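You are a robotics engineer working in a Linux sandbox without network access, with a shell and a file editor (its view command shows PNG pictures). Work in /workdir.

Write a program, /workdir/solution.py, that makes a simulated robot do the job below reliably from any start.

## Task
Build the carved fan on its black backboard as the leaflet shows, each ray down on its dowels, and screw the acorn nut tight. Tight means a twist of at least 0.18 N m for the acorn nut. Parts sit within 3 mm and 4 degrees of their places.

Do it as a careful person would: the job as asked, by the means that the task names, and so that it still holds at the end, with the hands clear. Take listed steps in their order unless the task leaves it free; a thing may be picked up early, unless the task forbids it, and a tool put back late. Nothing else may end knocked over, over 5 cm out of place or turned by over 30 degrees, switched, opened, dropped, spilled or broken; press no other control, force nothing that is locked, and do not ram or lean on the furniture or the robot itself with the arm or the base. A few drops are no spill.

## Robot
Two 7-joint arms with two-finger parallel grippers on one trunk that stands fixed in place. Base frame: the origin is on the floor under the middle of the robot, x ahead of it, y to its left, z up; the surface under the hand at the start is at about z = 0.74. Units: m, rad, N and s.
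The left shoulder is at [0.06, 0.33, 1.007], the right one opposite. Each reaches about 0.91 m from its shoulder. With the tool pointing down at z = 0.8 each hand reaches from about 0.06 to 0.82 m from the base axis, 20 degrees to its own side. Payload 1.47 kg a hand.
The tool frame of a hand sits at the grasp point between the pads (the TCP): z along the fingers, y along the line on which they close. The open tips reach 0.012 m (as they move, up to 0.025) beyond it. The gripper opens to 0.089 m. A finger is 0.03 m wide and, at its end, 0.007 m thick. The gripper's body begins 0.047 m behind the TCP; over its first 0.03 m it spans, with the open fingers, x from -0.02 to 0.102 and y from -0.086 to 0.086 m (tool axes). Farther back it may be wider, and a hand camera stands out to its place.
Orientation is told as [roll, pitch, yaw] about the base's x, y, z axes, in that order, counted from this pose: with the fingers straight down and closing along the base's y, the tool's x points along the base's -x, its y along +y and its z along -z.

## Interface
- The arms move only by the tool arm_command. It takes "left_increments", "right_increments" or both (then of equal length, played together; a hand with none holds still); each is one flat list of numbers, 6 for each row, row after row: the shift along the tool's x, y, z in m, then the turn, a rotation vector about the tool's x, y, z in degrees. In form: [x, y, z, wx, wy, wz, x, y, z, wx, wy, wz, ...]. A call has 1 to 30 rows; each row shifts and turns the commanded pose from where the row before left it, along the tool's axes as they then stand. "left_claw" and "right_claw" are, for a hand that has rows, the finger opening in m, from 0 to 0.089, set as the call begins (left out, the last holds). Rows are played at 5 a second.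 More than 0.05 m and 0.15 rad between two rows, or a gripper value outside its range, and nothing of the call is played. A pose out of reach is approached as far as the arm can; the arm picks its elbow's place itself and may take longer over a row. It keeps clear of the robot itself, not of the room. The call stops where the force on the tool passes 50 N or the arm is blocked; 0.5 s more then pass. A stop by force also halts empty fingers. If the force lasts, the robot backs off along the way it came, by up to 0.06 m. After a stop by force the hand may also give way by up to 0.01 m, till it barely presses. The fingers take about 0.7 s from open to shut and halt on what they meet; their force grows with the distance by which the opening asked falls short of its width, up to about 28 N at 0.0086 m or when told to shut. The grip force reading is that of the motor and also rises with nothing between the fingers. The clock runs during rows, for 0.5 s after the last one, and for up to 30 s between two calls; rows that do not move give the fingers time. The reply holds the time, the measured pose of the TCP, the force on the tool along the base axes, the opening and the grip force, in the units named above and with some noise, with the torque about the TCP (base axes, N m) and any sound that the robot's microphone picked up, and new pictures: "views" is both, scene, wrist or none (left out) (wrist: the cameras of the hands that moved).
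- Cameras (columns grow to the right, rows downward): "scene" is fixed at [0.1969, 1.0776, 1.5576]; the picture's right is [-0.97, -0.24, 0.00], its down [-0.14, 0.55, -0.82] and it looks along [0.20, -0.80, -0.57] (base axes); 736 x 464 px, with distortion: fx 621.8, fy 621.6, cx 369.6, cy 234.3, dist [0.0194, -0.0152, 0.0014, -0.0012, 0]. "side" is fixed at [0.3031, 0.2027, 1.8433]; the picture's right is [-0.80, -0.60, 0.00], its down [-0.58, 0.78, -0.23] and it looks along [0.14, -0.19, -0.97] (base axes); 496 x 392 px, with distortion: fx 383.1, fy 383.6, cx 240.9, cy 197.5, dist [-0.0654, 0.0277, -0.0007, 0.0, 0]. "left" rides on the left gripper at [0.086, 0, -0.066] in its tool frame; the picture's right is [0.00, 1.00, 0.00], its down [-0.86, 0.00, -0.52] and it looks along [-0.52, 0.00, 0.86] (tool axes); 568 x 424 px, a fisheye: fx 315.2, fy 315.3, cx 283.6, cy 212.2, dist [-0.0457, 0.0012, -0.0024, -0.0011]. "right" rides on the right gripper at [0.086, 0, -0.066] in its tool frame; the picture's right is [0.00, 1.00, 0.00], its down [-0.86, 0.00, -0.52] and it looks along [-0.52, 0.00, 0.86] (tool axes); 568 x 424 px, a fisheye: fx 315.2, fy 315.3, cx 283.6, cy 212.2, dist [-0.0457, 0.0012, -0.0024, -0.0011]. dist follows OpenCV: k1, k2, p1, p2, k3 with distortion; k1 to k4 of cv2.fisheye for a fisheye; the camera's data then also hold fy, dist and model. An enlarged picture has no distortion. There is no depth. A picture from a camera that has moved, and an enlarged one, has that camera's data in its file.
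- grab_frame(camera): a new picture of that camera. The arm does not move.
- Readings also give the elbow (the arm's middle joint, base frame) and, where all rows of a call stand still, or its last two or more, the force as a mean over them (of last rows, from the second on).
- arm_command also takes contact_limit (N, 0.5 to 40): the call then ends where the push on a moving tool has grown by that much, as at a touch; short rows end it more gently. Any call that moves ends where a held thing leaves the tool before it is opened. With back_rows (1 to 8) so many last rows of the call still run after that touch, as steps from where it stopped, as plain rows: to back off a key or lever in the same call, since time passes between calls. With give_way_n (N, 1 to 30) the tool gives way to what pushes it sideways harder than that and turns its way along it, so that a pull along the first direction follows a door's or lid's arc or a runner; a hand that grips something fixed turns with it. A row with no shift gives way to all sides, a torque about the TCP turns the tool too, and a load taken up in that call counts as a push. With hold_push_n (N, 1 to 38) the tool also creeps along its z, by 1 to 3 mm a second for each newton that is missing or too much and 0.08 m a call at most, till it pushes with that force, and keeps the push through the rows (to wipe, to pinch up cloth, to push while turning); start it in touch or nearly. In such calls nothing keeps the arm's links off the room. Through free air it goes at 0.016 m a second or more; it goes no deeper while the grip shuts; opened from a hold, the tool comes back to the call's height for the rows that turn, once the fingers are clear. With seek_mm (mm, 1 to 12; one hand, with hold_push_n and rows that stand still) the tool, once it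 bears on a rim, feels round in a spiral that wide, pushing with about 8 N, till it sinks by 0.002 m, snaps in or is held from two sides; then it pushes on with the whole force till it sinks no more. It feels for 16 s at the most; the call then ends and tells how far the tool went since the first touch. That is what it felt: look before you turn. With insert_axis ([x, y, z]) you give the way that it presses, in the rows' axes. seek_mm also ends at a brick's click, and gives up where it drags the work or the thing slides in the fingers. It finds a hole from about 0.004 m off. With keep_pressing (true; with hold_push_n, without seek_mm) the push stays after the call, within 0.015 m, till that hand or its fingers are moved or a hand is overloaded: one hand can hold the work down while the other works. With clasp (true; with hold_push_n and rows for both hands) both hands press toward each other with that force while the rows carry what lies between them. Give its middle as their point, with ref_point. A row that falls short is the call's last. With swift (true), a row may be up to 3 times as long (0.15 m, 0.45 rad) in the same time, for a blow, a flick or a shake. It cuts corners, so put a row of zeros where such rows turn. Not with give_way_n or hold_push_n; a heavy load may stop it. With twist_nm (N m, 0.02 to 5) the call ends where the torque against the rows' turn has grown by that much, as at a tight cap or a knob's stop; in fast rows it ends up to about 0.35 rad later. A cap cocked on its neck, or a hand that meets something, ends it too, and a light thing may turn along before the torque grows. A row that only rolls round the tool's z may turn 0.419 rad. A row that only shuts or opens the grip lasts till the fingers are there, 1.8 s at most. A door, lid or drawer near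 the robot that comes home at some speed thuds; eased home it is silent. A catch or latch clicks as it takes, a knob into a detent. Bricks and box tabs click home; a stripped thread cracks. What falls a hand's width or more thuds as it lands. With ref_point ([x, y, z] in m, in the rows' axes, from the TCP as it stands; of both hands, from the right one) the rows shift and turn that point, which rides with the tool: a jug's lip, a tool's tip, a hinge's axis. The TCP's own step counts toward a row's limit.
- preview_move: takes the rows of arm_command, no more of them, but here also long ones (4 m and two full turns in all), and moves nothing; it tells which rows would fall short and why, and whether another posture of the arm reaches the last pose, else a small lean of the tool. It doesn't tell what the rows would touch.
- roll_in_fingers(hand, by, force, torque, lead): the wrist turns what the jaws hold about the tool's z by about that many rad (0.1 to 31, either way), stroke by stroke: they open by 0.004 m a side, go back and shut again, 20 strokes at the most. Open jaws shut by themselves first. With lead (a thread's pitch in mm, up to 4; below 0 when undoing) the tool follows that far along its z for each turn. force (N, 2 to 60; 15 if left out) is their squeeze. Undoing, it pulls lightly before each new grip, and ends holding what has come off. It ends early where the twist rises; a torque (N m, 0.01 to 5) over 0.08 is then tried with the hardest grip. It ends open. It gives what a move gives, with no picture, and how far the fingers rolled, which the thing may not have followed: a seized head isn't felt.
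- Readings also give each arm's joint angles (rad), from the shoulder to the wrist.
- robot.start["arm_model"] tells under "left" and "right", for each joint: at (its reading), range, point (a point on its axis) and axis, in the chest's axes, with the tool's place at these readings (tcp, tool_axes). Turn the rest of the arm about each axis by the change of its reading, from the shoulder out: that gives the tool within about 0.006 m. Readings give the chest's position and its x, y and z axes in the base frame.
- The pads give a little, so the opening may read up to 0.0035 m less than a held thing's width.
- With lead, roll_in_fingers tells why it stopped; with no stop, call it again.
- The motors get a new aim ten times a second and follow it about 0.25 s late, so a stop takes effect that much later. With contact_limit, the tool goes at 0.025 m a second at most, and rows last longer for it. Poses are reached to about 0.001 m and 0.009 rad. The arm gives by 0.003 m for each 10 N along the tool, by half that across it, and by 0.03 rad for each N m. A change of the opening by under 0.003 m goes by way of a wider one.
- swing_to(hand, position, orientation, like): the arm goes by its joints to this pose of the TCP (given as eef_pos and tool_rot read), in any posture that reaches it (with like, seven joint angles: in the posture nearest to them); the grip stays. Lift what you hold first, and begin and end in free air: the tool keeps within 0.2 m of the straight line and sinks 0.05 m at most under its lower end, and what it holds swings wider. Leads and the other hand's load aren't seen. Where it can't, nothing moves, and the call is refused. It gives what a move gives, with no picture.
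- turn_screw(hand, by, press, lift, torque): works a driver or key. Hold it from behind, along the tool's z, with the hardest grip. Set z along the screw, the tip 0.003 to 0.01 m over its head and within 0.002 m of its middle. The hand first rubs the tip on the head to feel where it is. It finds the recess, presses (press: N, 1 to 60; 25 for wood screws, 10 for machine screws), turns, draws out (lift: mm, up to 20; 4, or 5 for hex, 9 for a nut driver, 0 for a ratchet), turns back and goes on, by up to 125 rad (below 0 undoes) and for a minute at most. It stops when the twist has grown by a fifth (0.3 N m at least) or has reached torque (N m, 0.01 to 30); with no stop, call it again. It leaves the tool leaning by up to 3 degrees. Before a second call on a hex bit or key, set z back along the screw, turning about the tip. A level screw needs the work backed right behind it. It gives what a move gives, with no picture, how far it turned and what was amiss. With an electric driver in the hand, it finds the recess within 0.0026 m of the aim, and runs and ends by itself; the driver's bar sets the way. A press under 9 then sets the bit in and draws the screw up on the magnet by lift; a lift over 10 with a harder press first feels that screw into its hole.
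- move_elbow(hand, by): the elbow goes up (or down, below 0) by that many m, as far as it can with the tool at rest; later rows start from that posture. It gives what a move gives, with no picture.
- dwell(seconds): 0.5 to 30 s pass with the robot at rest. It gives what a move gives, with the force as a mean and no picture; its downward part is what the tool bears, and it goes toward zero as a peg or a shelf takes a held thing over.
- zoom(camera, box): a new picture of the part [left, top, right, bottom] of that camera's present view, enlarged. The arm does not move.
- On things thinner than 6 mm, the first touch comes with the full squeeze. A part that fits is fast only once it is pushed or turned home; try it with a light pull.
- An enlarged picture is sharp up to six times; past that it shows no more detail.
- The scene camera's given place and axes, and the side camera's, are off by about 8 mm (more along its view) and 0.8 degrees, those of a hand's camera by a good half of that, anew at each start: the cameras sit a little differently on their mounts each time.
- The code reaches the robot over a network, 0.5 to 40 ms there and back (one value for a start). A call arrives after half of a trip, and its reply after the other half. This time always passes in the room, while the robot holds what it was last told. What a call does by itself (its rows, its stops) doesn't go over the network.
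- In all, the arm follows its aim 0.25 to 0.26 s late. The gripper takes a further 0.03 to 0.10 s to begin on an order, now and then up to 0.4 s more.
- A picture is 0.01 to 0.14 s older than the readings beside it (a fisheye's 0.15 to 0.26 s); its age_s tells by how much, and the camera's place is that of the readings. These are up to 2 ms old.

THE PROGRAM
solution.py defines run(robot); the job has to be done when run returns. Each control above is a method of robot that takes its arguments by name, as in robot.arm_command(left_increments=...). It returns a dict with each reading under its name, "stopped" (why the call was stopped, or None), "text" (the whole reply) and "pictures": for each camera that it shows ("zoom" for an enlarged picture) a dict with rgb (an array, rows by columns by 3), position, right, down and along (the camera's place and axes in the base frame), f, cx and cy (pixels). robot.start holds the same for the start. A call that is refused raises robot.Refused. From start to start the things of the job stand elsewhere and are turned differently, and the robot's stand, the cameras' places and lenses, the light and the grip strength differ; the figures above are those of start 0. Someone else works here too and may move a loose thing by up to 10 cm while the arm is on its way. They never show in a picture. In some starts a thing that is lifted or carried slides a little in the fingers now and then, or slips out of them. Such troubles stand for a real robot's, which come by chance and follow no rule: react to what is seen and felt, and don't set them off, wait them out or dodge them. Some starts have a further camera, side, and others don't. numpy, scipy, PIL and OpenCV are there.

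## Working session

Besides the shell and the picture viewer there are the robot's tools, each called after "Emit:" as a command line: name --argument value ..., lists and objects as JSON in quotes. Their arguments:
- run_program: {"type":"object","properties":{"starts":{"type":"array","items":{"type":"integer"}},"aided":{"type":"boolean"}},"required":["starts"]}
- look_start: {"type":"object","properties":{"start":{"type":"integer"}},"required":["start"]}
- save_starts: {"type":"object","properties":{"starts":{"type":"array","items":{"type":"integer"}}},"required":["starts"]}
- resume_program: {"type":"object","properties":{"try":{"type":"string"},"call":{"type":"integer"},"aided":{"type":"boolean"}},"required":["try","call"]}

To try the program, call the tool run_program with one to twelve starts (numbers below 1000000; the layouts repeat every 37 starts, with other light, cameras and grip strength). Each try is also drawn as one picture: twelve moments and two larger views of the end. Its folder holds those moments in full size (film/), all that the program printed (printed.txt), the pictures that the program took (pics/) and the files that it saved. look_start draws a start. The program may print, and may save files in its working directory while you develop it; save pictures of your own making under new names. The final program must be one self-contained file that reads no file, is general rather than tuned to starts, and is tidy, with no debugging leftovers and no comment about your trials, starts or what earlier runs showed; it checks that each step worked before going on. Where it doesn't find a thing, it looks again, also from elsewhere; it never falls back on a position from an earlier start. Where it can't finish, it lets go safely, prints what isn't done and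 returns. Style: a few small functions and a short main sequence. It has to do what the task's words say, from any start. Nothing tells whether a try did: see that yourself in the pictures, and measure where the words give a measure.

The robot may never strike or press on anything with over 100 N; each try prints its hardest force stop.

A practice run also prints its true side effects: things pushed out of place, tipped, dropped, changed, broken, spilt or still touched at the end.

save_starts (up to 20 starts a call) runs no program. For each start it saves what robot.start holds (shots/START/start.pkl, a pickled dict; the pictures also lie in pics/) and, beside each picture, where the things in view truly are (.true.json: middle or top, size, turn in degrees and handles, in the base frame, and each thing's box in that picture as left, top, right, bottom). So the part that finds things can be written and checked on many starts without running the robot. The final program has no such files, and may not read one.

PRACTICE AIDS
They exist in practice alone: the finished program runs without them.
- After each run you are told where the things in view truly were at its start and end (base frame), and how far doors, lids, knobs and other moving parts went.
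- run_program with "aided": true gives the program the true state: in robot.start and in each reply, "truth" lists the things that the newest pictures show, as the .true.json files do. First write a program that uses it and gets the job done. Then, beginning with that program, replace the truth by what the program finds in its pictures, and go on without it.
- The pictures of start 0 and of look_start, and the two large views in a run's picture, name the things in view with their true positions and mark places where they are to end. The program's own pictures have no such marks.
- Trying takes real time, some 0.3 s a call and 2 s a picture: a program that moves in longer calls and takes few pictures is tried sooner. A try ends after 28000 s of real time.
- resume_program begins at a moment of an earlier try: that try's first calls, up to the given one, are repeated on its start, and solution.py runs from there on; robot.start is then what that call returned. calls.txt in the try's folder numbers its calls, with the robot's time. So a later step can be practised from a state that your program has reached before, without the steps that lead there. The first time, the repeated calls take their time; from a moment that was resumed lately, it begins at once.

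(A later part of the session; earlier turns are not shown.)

View /workdir/v/a.png

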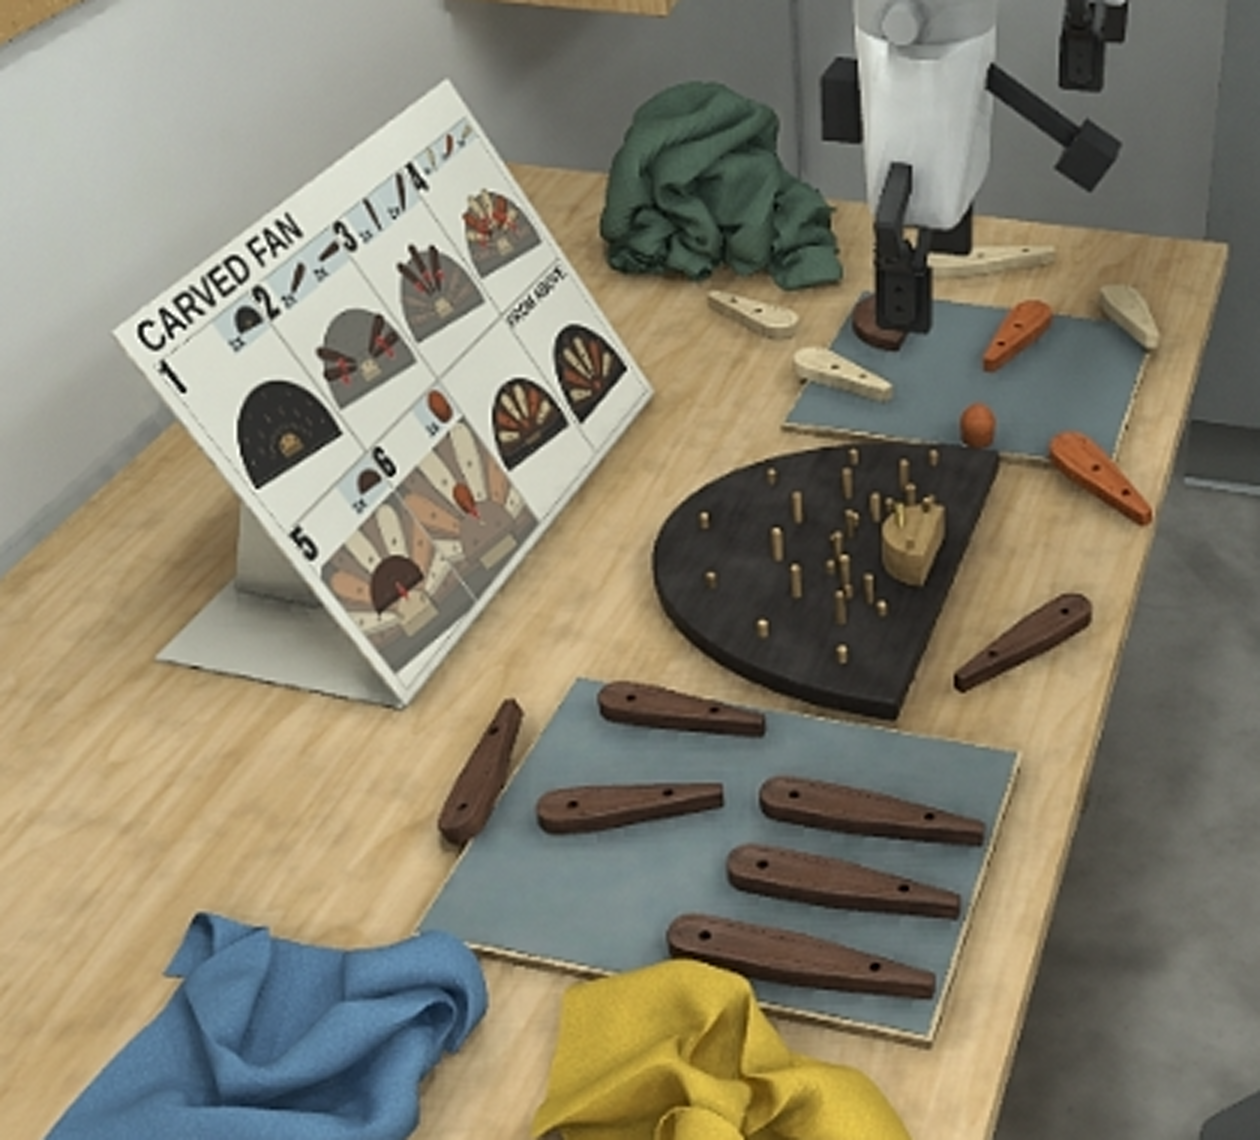

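View /workdir/v/b.png

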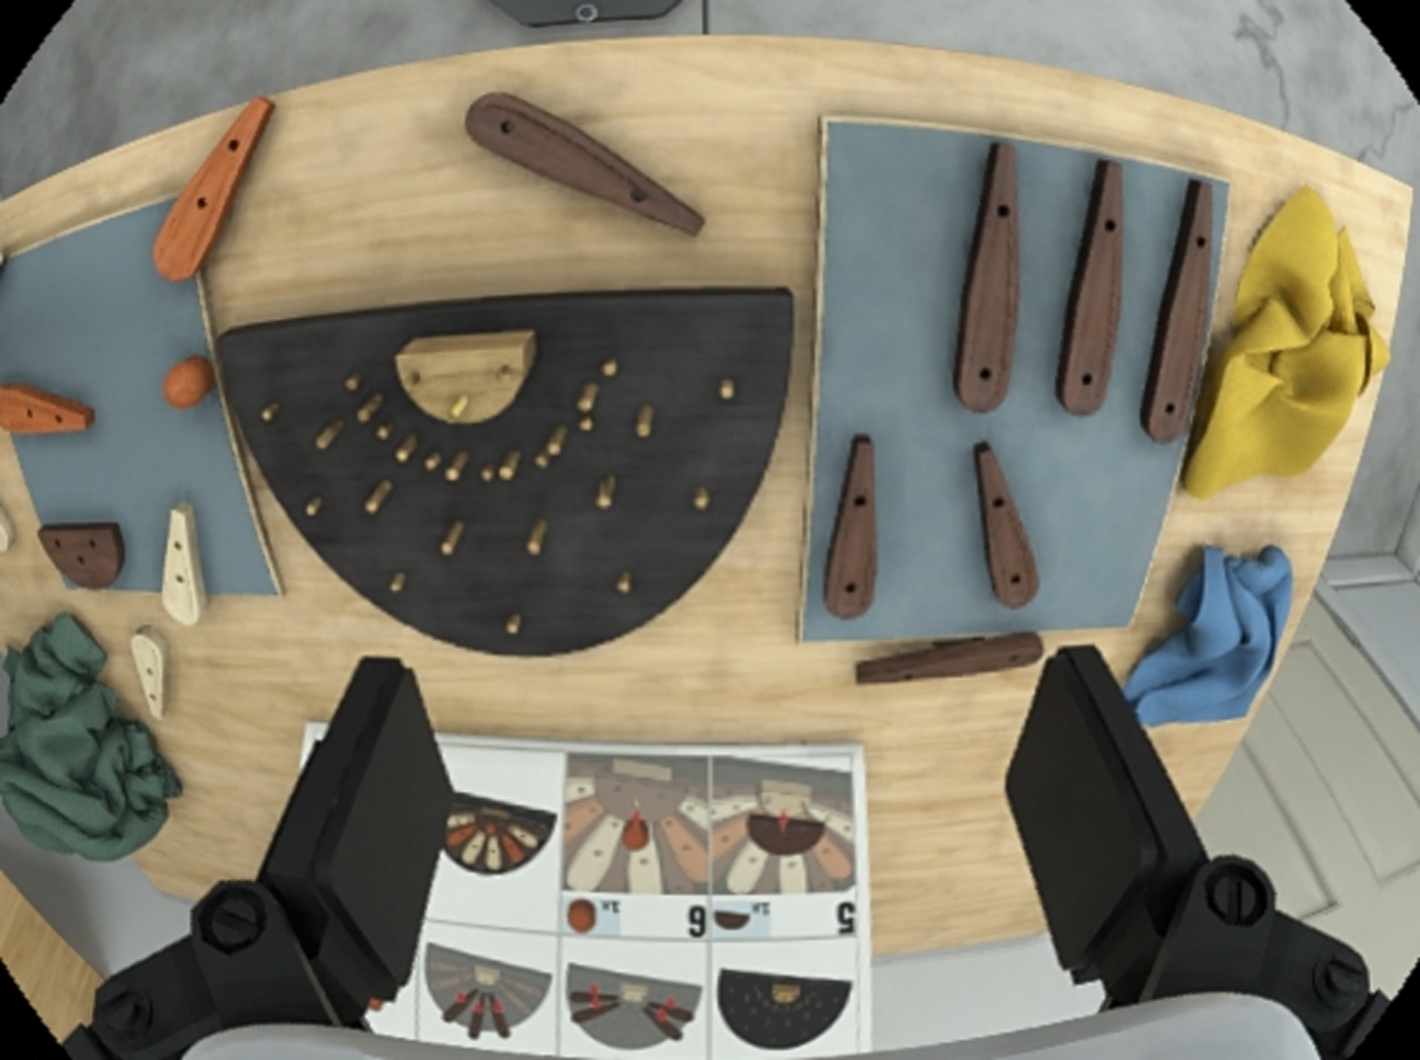

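```bash
cd /workdir; cat > tab2.py <<'E'
import json,glob,pickle,numpy as np
for s in range(37):
    T={}
    for c in ['scene','left','right','side']:
        try: d=json.load(open(f'shots/{s}/pics/000_{c}.true.json'))
        except: continue
        for t in d['things']: T[(t['name'],tuple(t['centre']))]=t
    L=list(T.values())
    b=[t for t in L if 'backboard' in t['name']][0]
    o=[t for t in L if t is not b]
    P=np.array([t['centre'] for t in o])
    dl=np.hypot(P[:,0]-.06,P[:,1]-.33); dr=np.hypot(P[:,0]-.06,P[:,1]+.33)
    print(s,b['centre'][:2],b['yaw'],b['tilt'],'x',P[:,0].min(),P[:,0].max(),'y',P[:,1].min(),P[:,1].max(),'reach %.3f'%np.minimum(dl,dr).max(),'board L %.2f R %.2f'%(np.hypot(b['centre'][0]-.06,b['centre'][1]-.33),np.hypot(b['centre'][0]-.06,b['centre'][1]+.33)),'tilts',sorted([t['tilt'] for t in o if t['tilt']],reverse=True),'top %.3f'%max(t['foot_top_z'][1] for t in o if 'nut' not in t['name']), [ (t['tilt'],t['centre'][2]) for t in o if 'nut' in t['name']])
E
python3 tab2.py
python3 -c "
import pickle,cv2,numpy as np
for k,rng in enumerate([range(0,12),range(12,24),range(24,37)]):
  ims=[]
  for s in rng:
    st=pickle.load(open(f'shots/{s}/start.pkl','rb'))
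    im=cv2.resize(st['pictures']['scene']['rgb'],(500,315),interpolation=cv2.INTER_AREA).copy()
    cv2.putText(im,str(s),(5,25),0,0.9,(255,255,0),2)
    ims.append(im)
  while len(ims)%4: ims.append(ims[0]*0)
  cv2.imwrite(f'v/m{k}.png',np.vstack([np.hstack(ims[i:i+4]) for i in range(0,len(ims),4)])[:,:,::-1])
"
```

```text
0 [0.559, 0.03] -90.0 0 x 0.365 0.719 y -0.469 0.41 reach 0.659 board L 0.58 R 0.62 tilts [23, 9, 8] top 0.773 [(0, 0.756), (23, 0.751), (0, 0.756), (0, 0.756), (0, 0.756), (0, 0.747), (0, 0.756), (0, 0.765)]
1 [0.609, 0.13] -90.0 0 x 0.427 0.709 y -0.367 0.52 reach 0.677 board L 0.58 R 0.72 tilts [8, 7, 6] top 0.768 [(0, 0.756), (0, 0.756), (0, 0.756), (0, 0.756), (0, 0.756), (0, 0.747), (0, 0.756), (0, 0.765)]
2 [0.626, 0.031] -13.0 0 x 0.521 0.787 y -0.501 0.41 reach 0.727 board L 0.64 R 0.67 tilts [10, 6] top 0.763 [(10, 0.757), (6, 0.754), (0, 0.756), (0, 0.756), (0, 0.756), (0, 0.756), (0, 0.756), (0, 0.756)]
3 [0.709, 0.13] -90.0 0 x 0.529 0.832 y -0.295 0.51 reach 0.781 board L 0.68 R 0.80 tilts [13] top 0.768 [(0, 0.756), (0, 0.756), (0, 0.756), (0, 0.756), (0, 0.756), (0, 0.756), (0, 0.756), (0, 0.756)]
4 [0.659, 0.08] -90.0 0 x 0.477 0.775 y -0.428 0.46 reach 0.723 board L 0.65 R 0.73 tilts [7] top 0.764 [(0, 0.756), (0, 0.756), (0, 0.756), (0, 0.756), (0, 0.756), (0, 0.747), (0, 0.756), (0, 0.765)]
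5 [0.66, -0.02] -90.0 0 x 0.505 0.771 y -0.533 0.361 reach 0.713 board L 0.69 R 0.68 tilts [7] top 0.763 [(0, 0.756), (0, 0.756), (0, 0.756), (0, 0.756), (0, 0.756), (0, 0.756), (0, 0.756), (0, 0.756)]
6 [0.709, 0.13] -90.0 0 x 0.525 0.843 y -0.363 0.51 reach 0.798 board L 0.68 R 0.80 tilts [] top 0.763 [(0, 0.756), (0, 0.756), (0, 0.756), (0, 0.756), (0, 0.756), (0, 0.756), (0, 0.756), (0, 0.765)]
7 [0.66, -0.07] -90.0 0 x 0.473 0.793 y -0.582 0.31 reach 0.743 board L 0.72 R 0.65 tilts [7] top 0.765 [(0, 0.756), (0, 0.747), (0, 0.756), (0, 0.756), (0, 0.756), (0, 0.756), (0, 0.756), (0, 0.756)]
8 [0.61, -0.02] -90.0 0 x 0.429 0.643 y -0.527 0.36 reach 0.593 board L 0.65 R 0.63 tilts [7] top 0.763 [(0, 0.756), (0, 0.756), (0, 0.756), (0, 0.756), (0, 0.756), (7, 0.754), (0, 0.756), (0, 0.765)]
9 [0.71, -0.07] -90.0 0 x 0.49 0.832 y -0.494 0.296 reach 0.772 board L 0.76 R 0.70 tilts [5] top 0.763 [(0, 0.756), (0, 0.756), (0, 0.747), (0, 0.756), (0, 0.756), (5, 0.752), (0, 0.756), (0, 0.756)]
10 [0.516, 0.488] -45.0 0 x 0.165 0.858 y 0.13 0.754 reach 0.809 board L 0.48 R 0.94 tilts [24] top 0.769 [(0, 0.747), (0, 0.756), (0, 0.756), (0, 0.756), (0, 0.756), (0, 0.756), (0, 0.756), (0, 0.756)]
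11 [0.609, 0.03] -90.0 0 x 0.4 0.737 y -0.375 0.409 reach 0.677 board L 0.63 R 0.66 tilts [19, 19, 5] top 0.765 [(0, 0.756), (19, 0.751), (0, 0.756), (0, 0.756), (0, 0.756), (5, 0.752), (0, 0.756), (0, 0.756)]
12 [0.71, -0.07] -90.0 0 x 0.529 0.828 y -0.572 0.31 reach 0.769 board L 0.76 R 0.70 tilts [15, 6, 6] top 0.768 [(0, 0.756), (0, 0.756), (0, 0.756), (0, 0.756), (0, 0.756), (0, 0.756), (0, 0.747), (0, 0.756)]
13 [0.709, 0.03] -90.0 0 x 0.527 0.824 y -0.469 0.41 reach 0.764 board L 0.71 R 0.74 tilts [13] top 0.772 [(0, 0.756), (0, 0.756), (0, 0.756), (0, 0.756), (0, 0.756), (0, 0.756), (0, 0.756), (0, 0.756)]
14 [0.709, 0.08] -90.0 0 x 0.512 0.847 y -0.35 0.46 reach 0.792 board L 0.70 R 0.77 tilts [7, 6, 6] top 0.768 [(0, 0.756), (6, 0.753), (0, 0.756), (0, 0.756), (0, 0.756), (0, 0.756), (0, 0.756), (0, 0.765)]
15 [0.61, -0.07] -90.0 0 x 0.445 0.738 y -0.565 0.31 reach 0.678 board L 0.68 R 0.61 tilts [] top 0.763 [(0, 0.756), (0, 0.756), (0, 0.756), (0, 0.756), (0, 0.756), (0, 0.756), (0, 0.756), (0, 0.765)]
16 [0.66, -0.07] -90.0 0 x 0.469 0.776 y -0.491 0.31 reach 0.719 board L 0.72 R 0.65 tilts [15, 7] top 0.768 [(0, 0.756), (0, 0.756), (7, 0.755), (0, 0.756), (0, 0.756), (0, 0.747), (0, 0.756), (0, 0.756)]
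17 [0.709, 0.08] -90.0 0 x 0.507 0.818 y -0.396 0.46 reach 0.765 board L 0.70 R 0.77 tilts [9, 7, 7] top 0.769 [(0, 0.756), (0, 0.756), (0, 0.756), (0, 0.756), (0, 0.756), (0, 0.756), (0, 0.747), (0, 0.765)]
18 [0.66, -0.02] -90.0 0 x 0.465 0.789 y -0.451 0.36 reach 0.734 board L 0.69 R 0.68 tilts [10, 6] top 0.767 [(0, 0.756), (0, 0.756), (0, 0.756), (0, 0.756), (0, 0.756), (0, 0.756), (0, 0.756), (0, 0.756)]
19 [0.609, 0.08] -90.0 0 x 0.383 0.755 y -0.369 0.46 reach 0.720 board L 0.60 R 0.69 tilts [6, 5] top 0.765 [(0, 0.756), (0, 0.756), (0, 0.756), (0, 0.756), (0, 0.756), (0, 0.756), (0, 0.747), (0, 0.756)]
20 [0.71, -0.02] -90.0 0 x 0.543 0.829 y -0.436 0.299 reach 0.770 board L 0.74 R 0.72 tilts [] top 0.763 [(0, 0.756), (0, 0.756), (0, 0.756), (0, 0.756), (0, 0.756), (0, 0.747), (0, 0.756), (0, 0.756)]
21 [0.659, 0.13] -90.0 0 x 0.477 0.793 y -0.322 0.51 reach 0.734 board L 0.63 R 0.76 tilts [5] top 0.765 [(0, 0.756), (0, 0.747), (0, 0.756), (0, 0.756), (0, 0.756), (0, 0.756), (0, 0.756), (0, 0.765)]
22 [0.659, -0.02] -90.0 0 x 0.459 0.789 y -0.479 0.36 reach 0.729 board L 0.69 R 0.67 tilts [6, 5] top 0.766 [(0, 0.747), (0, 0.756), (0, 0.756), (0, 0.756), (0, 0.756), (0, 0.756), (0, 0.756), (0, 0.765)]
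23 [0.56, -0.02] -90.0 0 x 0.348 0.686 y -0.547 0.379 reach 0.626 board L 0.61 R 0.59 tilts [] top 0.763 [(0, 0.756), (0, 0.756), (0, 0.756), (0, 0.756), (0, 0.756), (0, 0.747), (0, 0.756), (0, 0.765)]
24 [0.559, 0.08] -90.0 0 x 0.347 0.693 y -0.397 0.46 reach 0.646 board L 0.56 R 0.65 tilts [] top 0.763 [(0, 0.756), (0, 0.756), (0, 0.747), (0, 0.756), (0, 0.756), (0, 0.756), (0, 0.756), (0, 0.756)]
25 [0.61, -0.02] -90.0 0 x 0.419 0.667 y -0.517 0.36 reach 0.609 board L 0.65 R 0.63 tilts [] top 0.763 [(0, 0.756), (0, 0.756), (0, 0.756), (0, 0.756), (0, 0.756), (0, 0.756), (0, 0.756), (0, 0.756)]
26 [0.709, 0.08] -90.0 0 x 0.528 0.817 y -0.421 0.462 reach 0.775 board L 0.70 R 0.77 tilts [8, 6] top 0.768 [(0, 0.756), (0, 0.756), (0, 0.756), (0, 0.756), (0, 0.756), (0, 0.756), (0, 0.756), (0, 0.765)]
27 [0.66, -0.07] -90.0 0 x 0.474 0.781 y -0.593 0.31 reach 0.721 board L 0.72 R 0.65 tilts [] top 0.763 [(0, 0.756), (0, 0.747), (0, 0.756), (0, 0.756), (0, 0.756), (0, 0.756), (0, 0.756), (0, 0.756)]
28 [0.66, -0.02] -90.0 0 x 0.472 0.781 y -0.529 0.36 reach 0.721 board L 0.69 R 0.68 tilts [] top 0.763 [(0, 0.756), (0, 0.747), (0, 0.756), (0, 0.756), (0, 0.756), (0, 0.756), (0, 0.756), (0, 0.756)]
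29 [0.659, 0.08] -90.0 0 x 0.487 0.784 y -0.405 0.474 reach 0.730 board L 0.65 R 0.73 tilts [] top 0.763 [(0, 0.756), (0, 0.756), (0, 0.756), (0, 0.756), (0, 0.756), (0, 0.756), (0, 0.756), (0, 0.765)]
30 [0.609, 0.08] -90.0 0 x 0.427 0.736 y -0.428 0.46 reach 0.697 board L 0.60 R 0.69 tilts [90, 10, 8] top 0.769 [(0, 0.756), (8, 0.756), (0, 0.756), (0, 0.756), (0, 0.756), (0, 0.756), (0, 0.756), (90, 0.754)]
31 [0.56, -0.02] -90.0 0 x 0.374 0.689 y -0.449 0.369 reach 0.631 board L 0.61 R 0.59 tilts [12, 6] top 0.767 [(0, 0.756), (0, 0.756), (0, 0.756), (0, 0.756), (0, 0.756), (0, 0.747), (0, 0.756), (0, 0.756)]
32 [0.709, 0.13] -90.0 0 x 0.517 0.831 y -0.37 0.521 reach 0.783 board L 0.68 R 0.80 tilts [8, 6, 5] top 0.769 [(0, 0.756), (0, 0.756), (0, 0.756), (0, 0.756), (0, 0.756), (0, 0.756), (0, 0.756), (0, 0.765)]
33 [0.71, -0.02] -90.0 0 x 0.5 0.757 y -0.5 0.36 reach 0.705 board L 0.74 R 0.72 tilts [13] top 0.770 [(0, 0.756), (0, 0.756), (0, 0.756), (0, 0.756), (0, 0.756), (0, 0.756), (0, 0.756), (0, 0.765)]
34 [0.61, -0.02] -90.0 0 x 0.428 0.749 y -0.474 0.346 reach 0.718 board L 0.65 R 0.63 tilts [25, 7] top 0.766 [(0, 0.756), (0, 0.756), (0, 0.756), (0, 0.756), (0, 0.756), (0, 0.747), (0, 0.756), (25, 0.76)]
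35 [0.609, 0.08] -90.0 0 x 0.399 0.777 y -0.431 0.46 reach 0.722 board L 0.60 R 0.69 tilts [21, 7, 6] top 0.768 [(0, 0.756), (7, 0.754), (0, 0.756), (0, 0.756), (0, 0.756), (0, 0.747), (0, 0.756), (0, 0.765)]
36 [0.61, -0.02] -90.0 0 x 0.425 0.776 y -0.498 0.36 reach 0.725 board L 0.65 R 0.63 tilts [28, 9, 7, 6, 6] top 0.769 [(0, 0.756), (0, 0.756), (6, 0.755), (0, 0.756), (0, 0.756), (7, 0.754), (0, 0.747), (0, 0.756)]
```

View /workdir/v/m0.png

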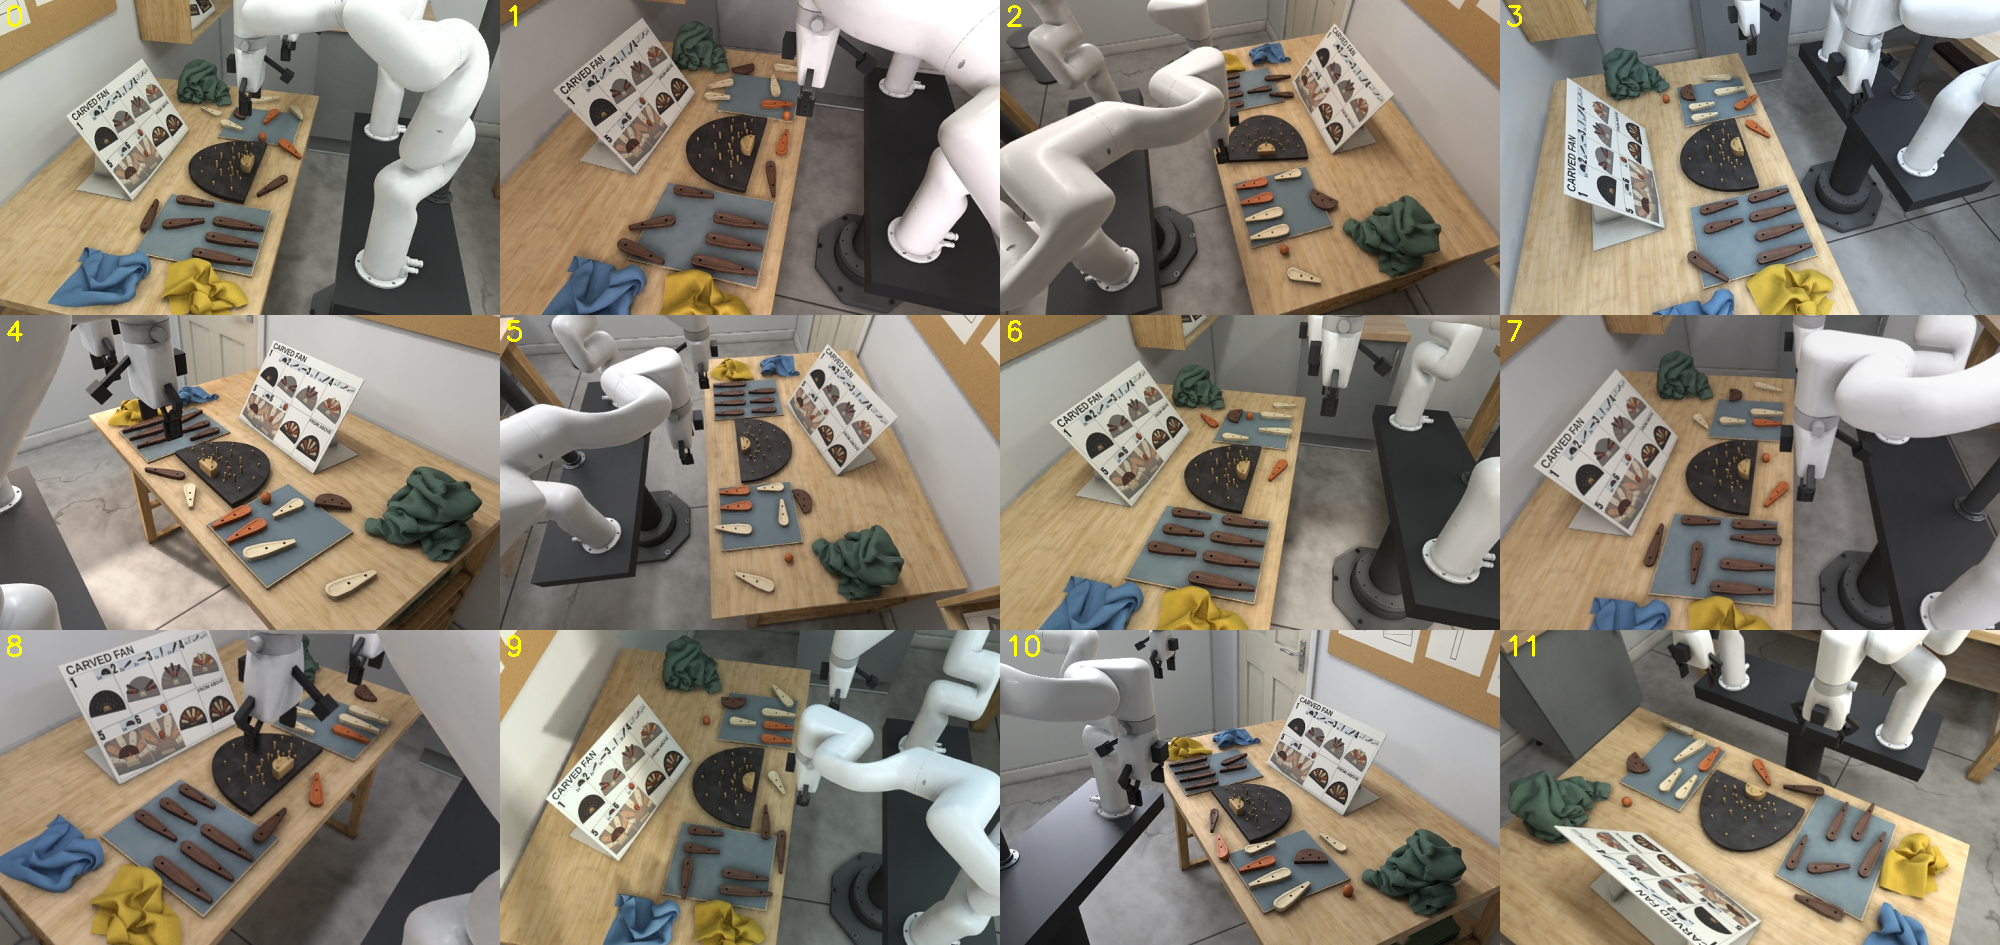

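View /workdir/v/m1.png

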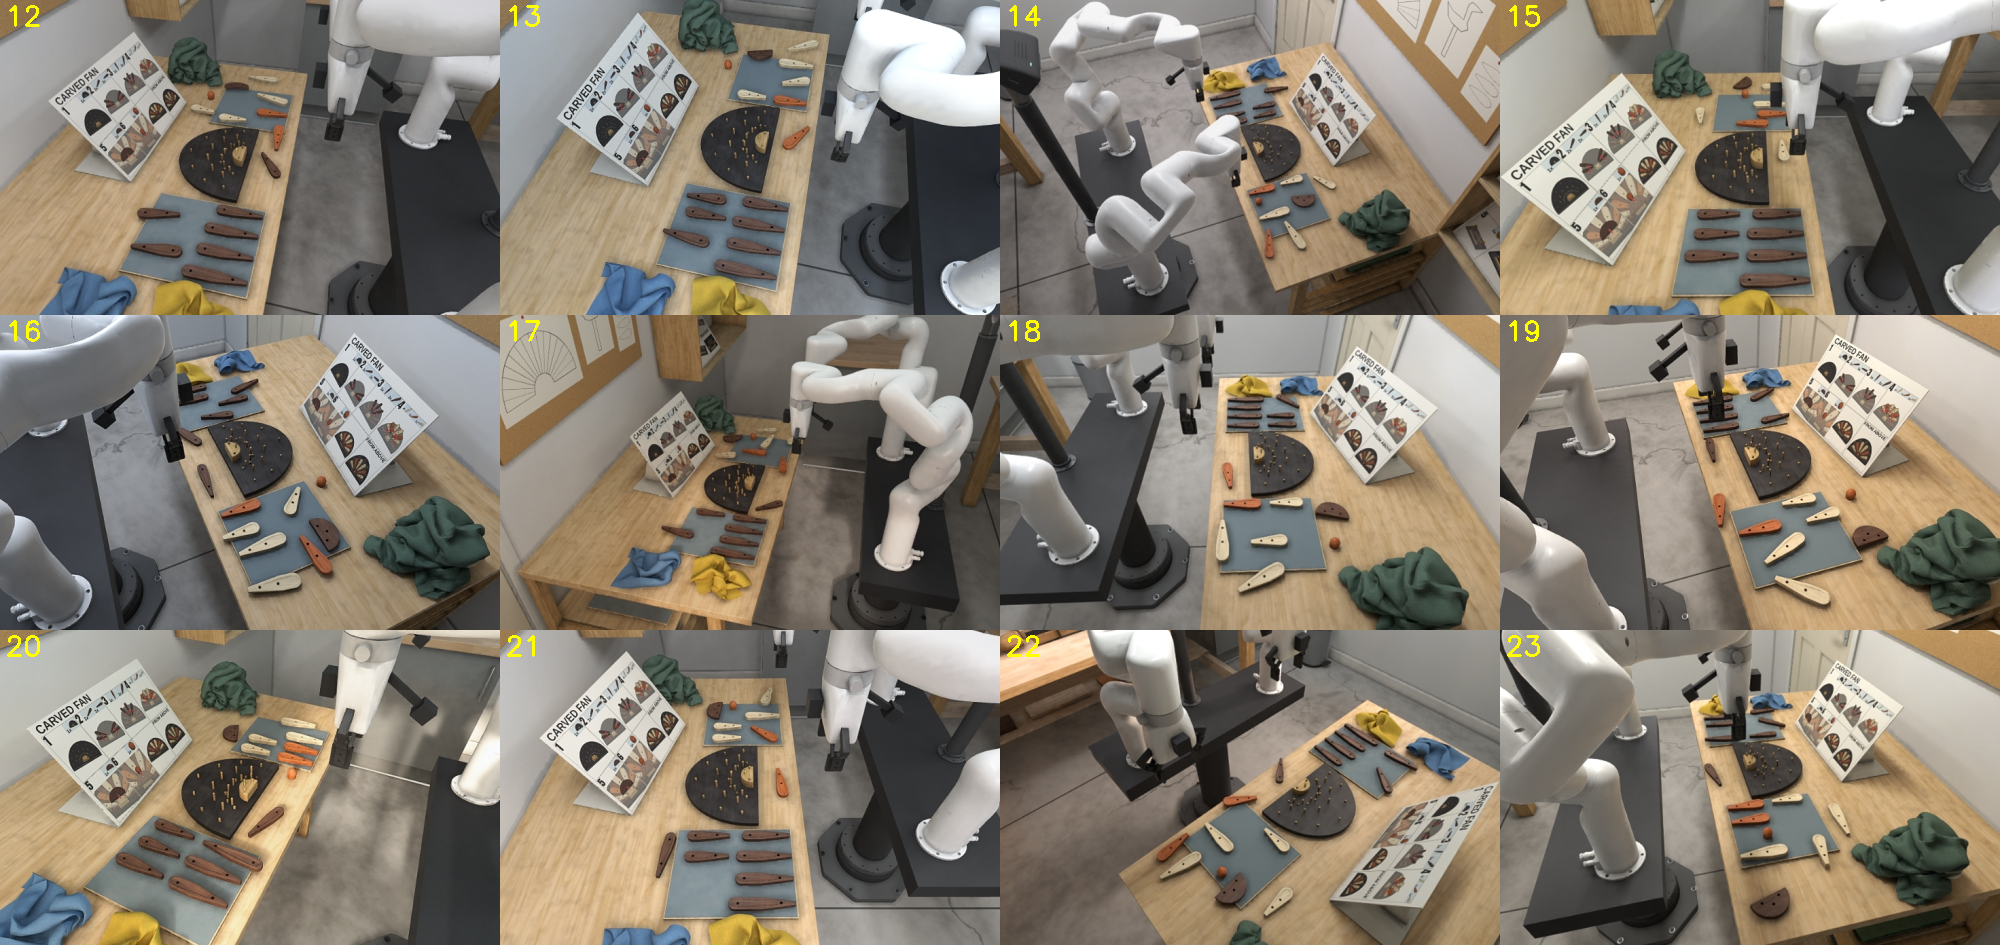

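View /workdir/v/m2.png

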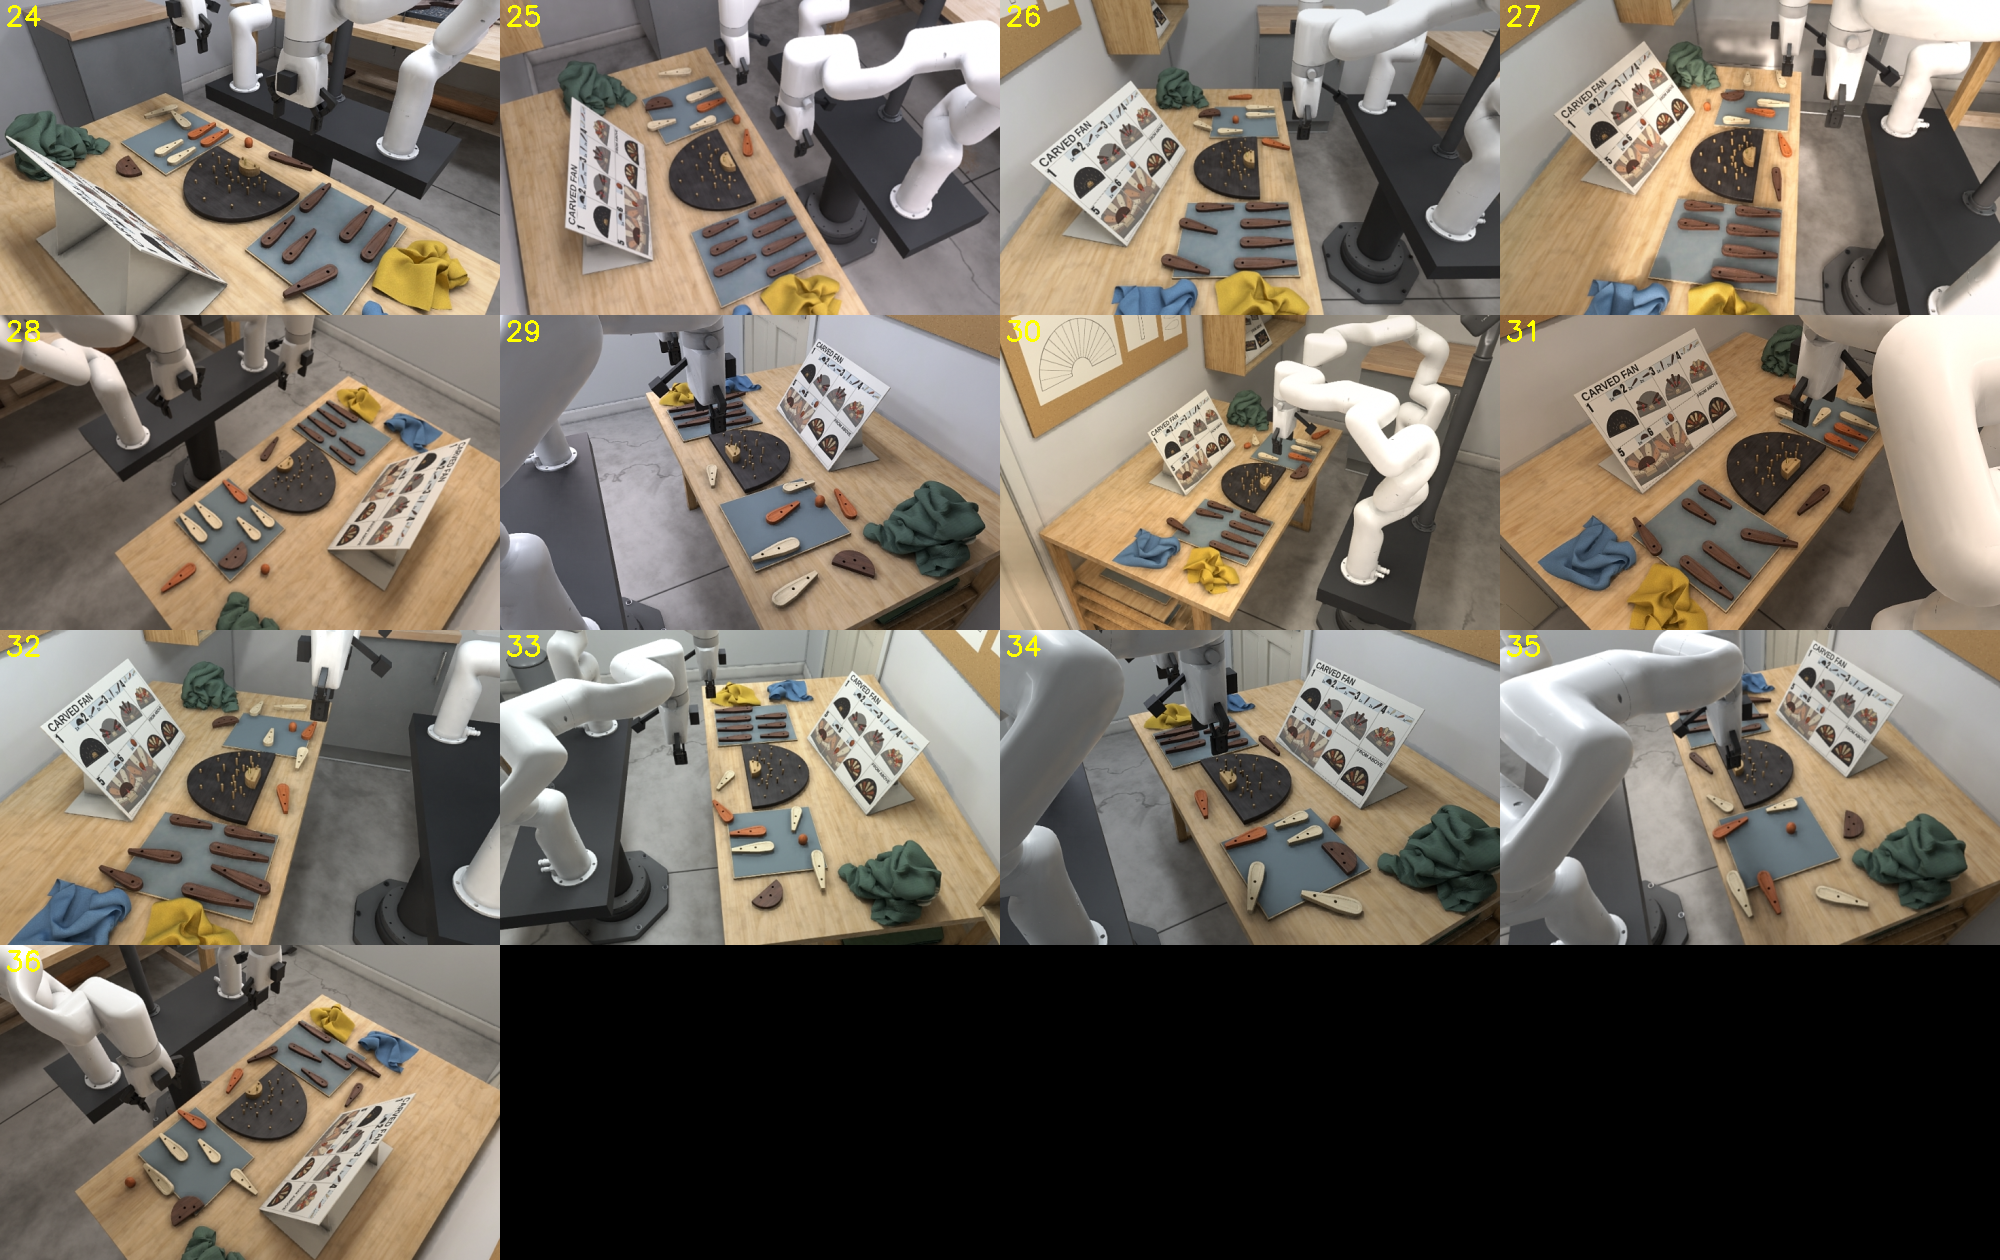

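```bash
cd /workdir; cat > base.py <<'E'
import pickle, time
import numpy as np, cv2
from scipy.spatial.transform import Rotation as Rot
R0=np.diag([-1.,1,-1])
def rot(rpy): return Rot.from_euler('xyz',rpy).as_matrix()@R0
class B:
    def __init__(s,robot):
        s.r=robot; s.last=robot.start; s.log=[]
    def pose(s,h): return np.array(s.last[h+'_eef_pos']), rot(s.last[h+'_tool_rot'])
    def cmd(s,**k):
        s.last=s.r.arm_command(**k); return s.last
    def move(s,h,p,R,step=.045,claw=None,still=1,**k):
        p0,Ra=s.pose(h); p=np.array(p,float)
        w=Rot.from_matrix(Ra.T@R).as_rotvec()
        n=max(1,int(np.ceil(max(np.linalg.norm(p-p0)/step,np.linalg.norm(w)/.14))))
        rows=[]
        for i in range(n):
            Ri=Ra@Rot.from_rotvec(w*i/n).as_matrix()
            rows+=list(Ri.T@(p-p0)/n)+list(np.degrees(w/n))
        rows+=[0]*6*still
        if claw is not None: k[h+'_claw']=claw
        r=s.cmd(**{h+'_increments':[float(x) for x in rows]},**k)
        q,Rq=s.pose(h)
        print('move',h,'t',r['t'],'err',np.round((q-p)*1000,1),np.round(np.degrees(Rot.from_matrix(R.T@Rq).as_rotvec()),2),r['stopped'])
        return r
    def pic(s,cam,box=None,tag=''):
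        r=s.r.grab_frame(camera=cam) if box is None else s.r.zoom(camera=cam,box=box)
        p=list(r['pictures'].values())[0]
        s.log.append(dict(tag=tag,cam=cam,box=box,pic=p,read={k:v for k,v in s.last.items() if k not in('pictures','arm_model')},keys=list(r)))
        return p
    def save(s,n='log.pkl'): pickle.dump(s.log,open(n,'wb'))
E
cat base.py > solution.py; cat >> solution.py <<'E'
def run(robot):
    b=B(robot)
    print(robot.start.get('truth'))
    r=b.move('right',[.40,-.35,1.05],rot([0,0,0]))
    print(r['text'])
    b.move('left',[.52,.03,1.02],rot([0,-.5,0]))
    b.pic('left',tag='leaf')
    r=robot.zoom(camera='left',box=[150,100,420,300]); print(r['text'],{k:v for k,v in r['pictures']['zoom'].items() if k!='rgb'},r['pictures']['zoom']['rgb'].shape)
    b.pic('left',[180,130,290,230],tag='leaf')
    b.pic('left',[280,130,390,230],tag='leaf')
    b.pic('left',[180,200,290,300],tag='leaf')
    b.pic('left',[280,200,390,300],tag='leaf')
    b.move('left',[.55,.03,.95],rot([0,0,0]))
    b.pic('left',tag='board')
    b.pic('left',[120,40,450,280],tag='board')
    b.move('left',[.55,.03,.92],rot([0,0.5,0]))
    b.pic('left',tag='board')
    b.pic('left',[120,40,450,280],tag='board')
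    b.save()
E
```

```text
(no output)
```

Emit:
run_program --starts '[0]' --aided true

```text
start 0: the program ran to its end; ended at 7 s after 14 calls; force stops 0; side effects: none; picture: runs/004_start0/film.png
truly, at the start (base frame, m): half-round backboard middle [0.559, 0.03, 0.774], turned -90.0 degrees; shortest walnut ray middle [0.583, 0.227, 0.756], turned 0.0 degrees; short walnut ray middle [0.686, 0.304, 0.751], turned 99.0 degrees; long walnut ray middle [0.437, 0.288, 0.756], turned 0.0 degrees; longest walnut ray middle [0.444, 0.41, 0.756], turned 0.0 degrees; long walnut ray middle [0.437, 0.349, 0.756], turned 0.0 degrees; short walnut ray middle [0.384, 0.089, 0.747], turned -122.0 degrees; shortest walnut ray middle [0.582, 0.317, 0.756], turned 23.0 degrees; short lime ray middle [0.719, -0.313, 0.747], turned 158.0 degrees; middle cherry ray middle [0.365, -0.118, 0.753], turned -42.0 degrees; long lime ray middle [0.536, -0.469, 0.747], turned 25.0 degrees; long lime ray middle [0.384, -0.379, 0.756], turned -65.0 degrees; middle cherry ray middle [0.478, -0.317, 0.756], turned -101.0 degrees; short lime ray middle [0.604, -0.214, 0.756], turned -23.0 degrees; half-round hub middle [0.598, -0.322, 0.755], turned -90.0 degrees; acorn nut middle [0.473, -0.155, 0.765], turned -179.0 degrees
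truly, at the end (base frame, m): half-round backboard middle [0.559, 0.03, 0.774], turned -90.0 degrees; shortest walnut ray middle [0.583, 0.227, 0.756], turned 0.0 degrees; short walnut ray middle [0.686, 0.304, 0.751], turned 99.0 degrees; long walnut ray middle [0.437, 0.288, 0.756], turned 0.0 degrees; longest walnut ray middle [0.444, 0.41, 0.756], turned 0.0 degrees; long walnut ray middle [0.437, 0.349, 0.756], turned 0.0 degrees; short walnut ray middle [0.384, 0.089, 0.747], turned -122.0 degrees; shortest walnut ray middle [0.582, 0.317, 0.756], turned 23.0 degrees; short lime ray middle [0.719, -0.313, 0.747], turned 158.0 degrees; middle cherry ray middle [0.365, -0.118, 0.753], turned -42.0 degrees; long lime ray middle [0.536, -0.469, 0.747], turned 25.0 degrees; long lime ray middle [0.384, -0.379, 0.756], turned -65.0 degrees; middle cherry ray middle [0.478, -0.317, 0.756], turned -101.0 degrees; short lime ray middle [0.604, -0.214, 0.756], turned -23.0 degrees; half-round hub middle [0.598, -0.322, 0.755], turned -90.0 degrees; acorn nut middle [0.473, -0.155, 0.765], turned -179.0 degrees
, 0.763]}, {'name': 'short lime ray', 'centre': [0.719, -0.313, 0.747], 'size': [0.1, 0.034, 0.014], 'yaw': 158.0, 'tilt': 0, 'foot_top_z': [0.74, 0.754]}, {'name': 'middle cherry ray', 'centre': [0.365, -0.118, 0.753], 'size': [0.114, 0.034, 0.014], 'yaw': -42.0, 'tilt': 8, 'foot_top_z': [0.739, 0.767]}, {'name': 'long lime ray', 'centre': [0.536, -0.469, 0.747], 'size': [0.128, 0.034, 0.014], 'yaw': 25.0, 'tilt': 0, 'foot_top_z': [0.74, 0.754]}, {'name': 'long lime ray', 'centre': [0.384, -0.379, 0.756], 'size': [0.128, 0.034, 0.014], 'yaw': -65.0, 'tilt': 9, 'foot_top_z': [0.739, 0.773]}, {'name': 'middle cherry ray', 'centre': [0.478, -0.317, 0.756], 'size': [0.114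, 0.034, 0.014], 'yaw': -101.0, 'tilt': 0, 'foot_top_z': [0.749, 0.763]}, {'name': 'short lime ray', 'centre': [0.604, -0.214, 0.756], 'size': [0.1, 0.034, 0.014], 'yaw': -23.0, 'tilt': 0, 'foot_top_z': [0.749, 0.763]}, {'name': 'half-round hub', 'centre': [0.598, -0.322, 0.755], 'size': [0.098, 0.054, 0.013], 'yaw': -90.0, 'tilt': 0, 'foot_top_z': [0.749, 0.762]}, {'name': 'acorn nut', 'centre': [0.473, -0.155, 0.765], 'size': [0.028, 0.028, 0.033], 'yaw': -179.0, 'tilt': 0, 'foot_top_z': [0.749, 0.782]}]
move right t 1.7 err [-0.9  3.3 -1.5] [0. 0. 0.] None
t: 1.7
left_eef_pos: [0.4386, 0.1477, 1.0572]
left_tool_rot: [0.0, 0.0, 0.0]
left_wrist_force: [0.6, -0.3, -0.2]
left_wrist_torque: [0.0, 0.01, -0.02]
left_width: 0.0888
left_finger_force: 0.1
left_joint angles: [0.705, -0.208, -0.23, 1.995, -0.049, 1.347, -2.649]
left_elbow: [0.0596, 0.3457, 1.3056]
right_eef_pos: [0.3991, -0.3467, 1.0485]
right_tool_rot: [0.0, 0.0, 0.0]
right_wrist_force: [0.2, 0.1, 0.1]
right_wrist_torque: [0.02, 0.0, 0.0]
right_width: 0.0887
right_finger_force: 0.1
right_joint angles: [1.171, -0.848, -0.826, 2.215, -0.585, 1.58, -2.599]
right_elbow: [0.0189, -0.5244, 1.2253]
right joints allow a turn about the tool's z of: [6.283, -1.222]
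chest position: [-0.0001, -0.0, 1.007]
chest axes: [[1.0, -0.0001, 0.0], [0.0001, 1.0, 0.0], [0.0, 0.0, 1.0]]
move left t 3.2 err [1.6 0.5 0.2] [0.28 0.17 0.1 ] None
1.85 times; it has an f, cx and cy of its own {'position': array([0.414 , 0.031 , 1.0366]), 'right': array([ 0.0033,  1.    , -0.0027]), 'down': array([5.038e-01, 6.000e-04, 8.638e-01]), 'along': array([ 0.8638, -0.0042, -0.5038]), 'f': 582.4, 'cx': 280.3, 'cy': 311.5, 'age_s': 0.19} (568, 568, 3)
move left t 5.2 err [-2.3  1.7 -0.4] [-0.29 -0.11 -0.29] None
move left t 6.8 err [ 0.  -0.9 -0.8] [ 0.17 -0.06 -0.1 ] None
```

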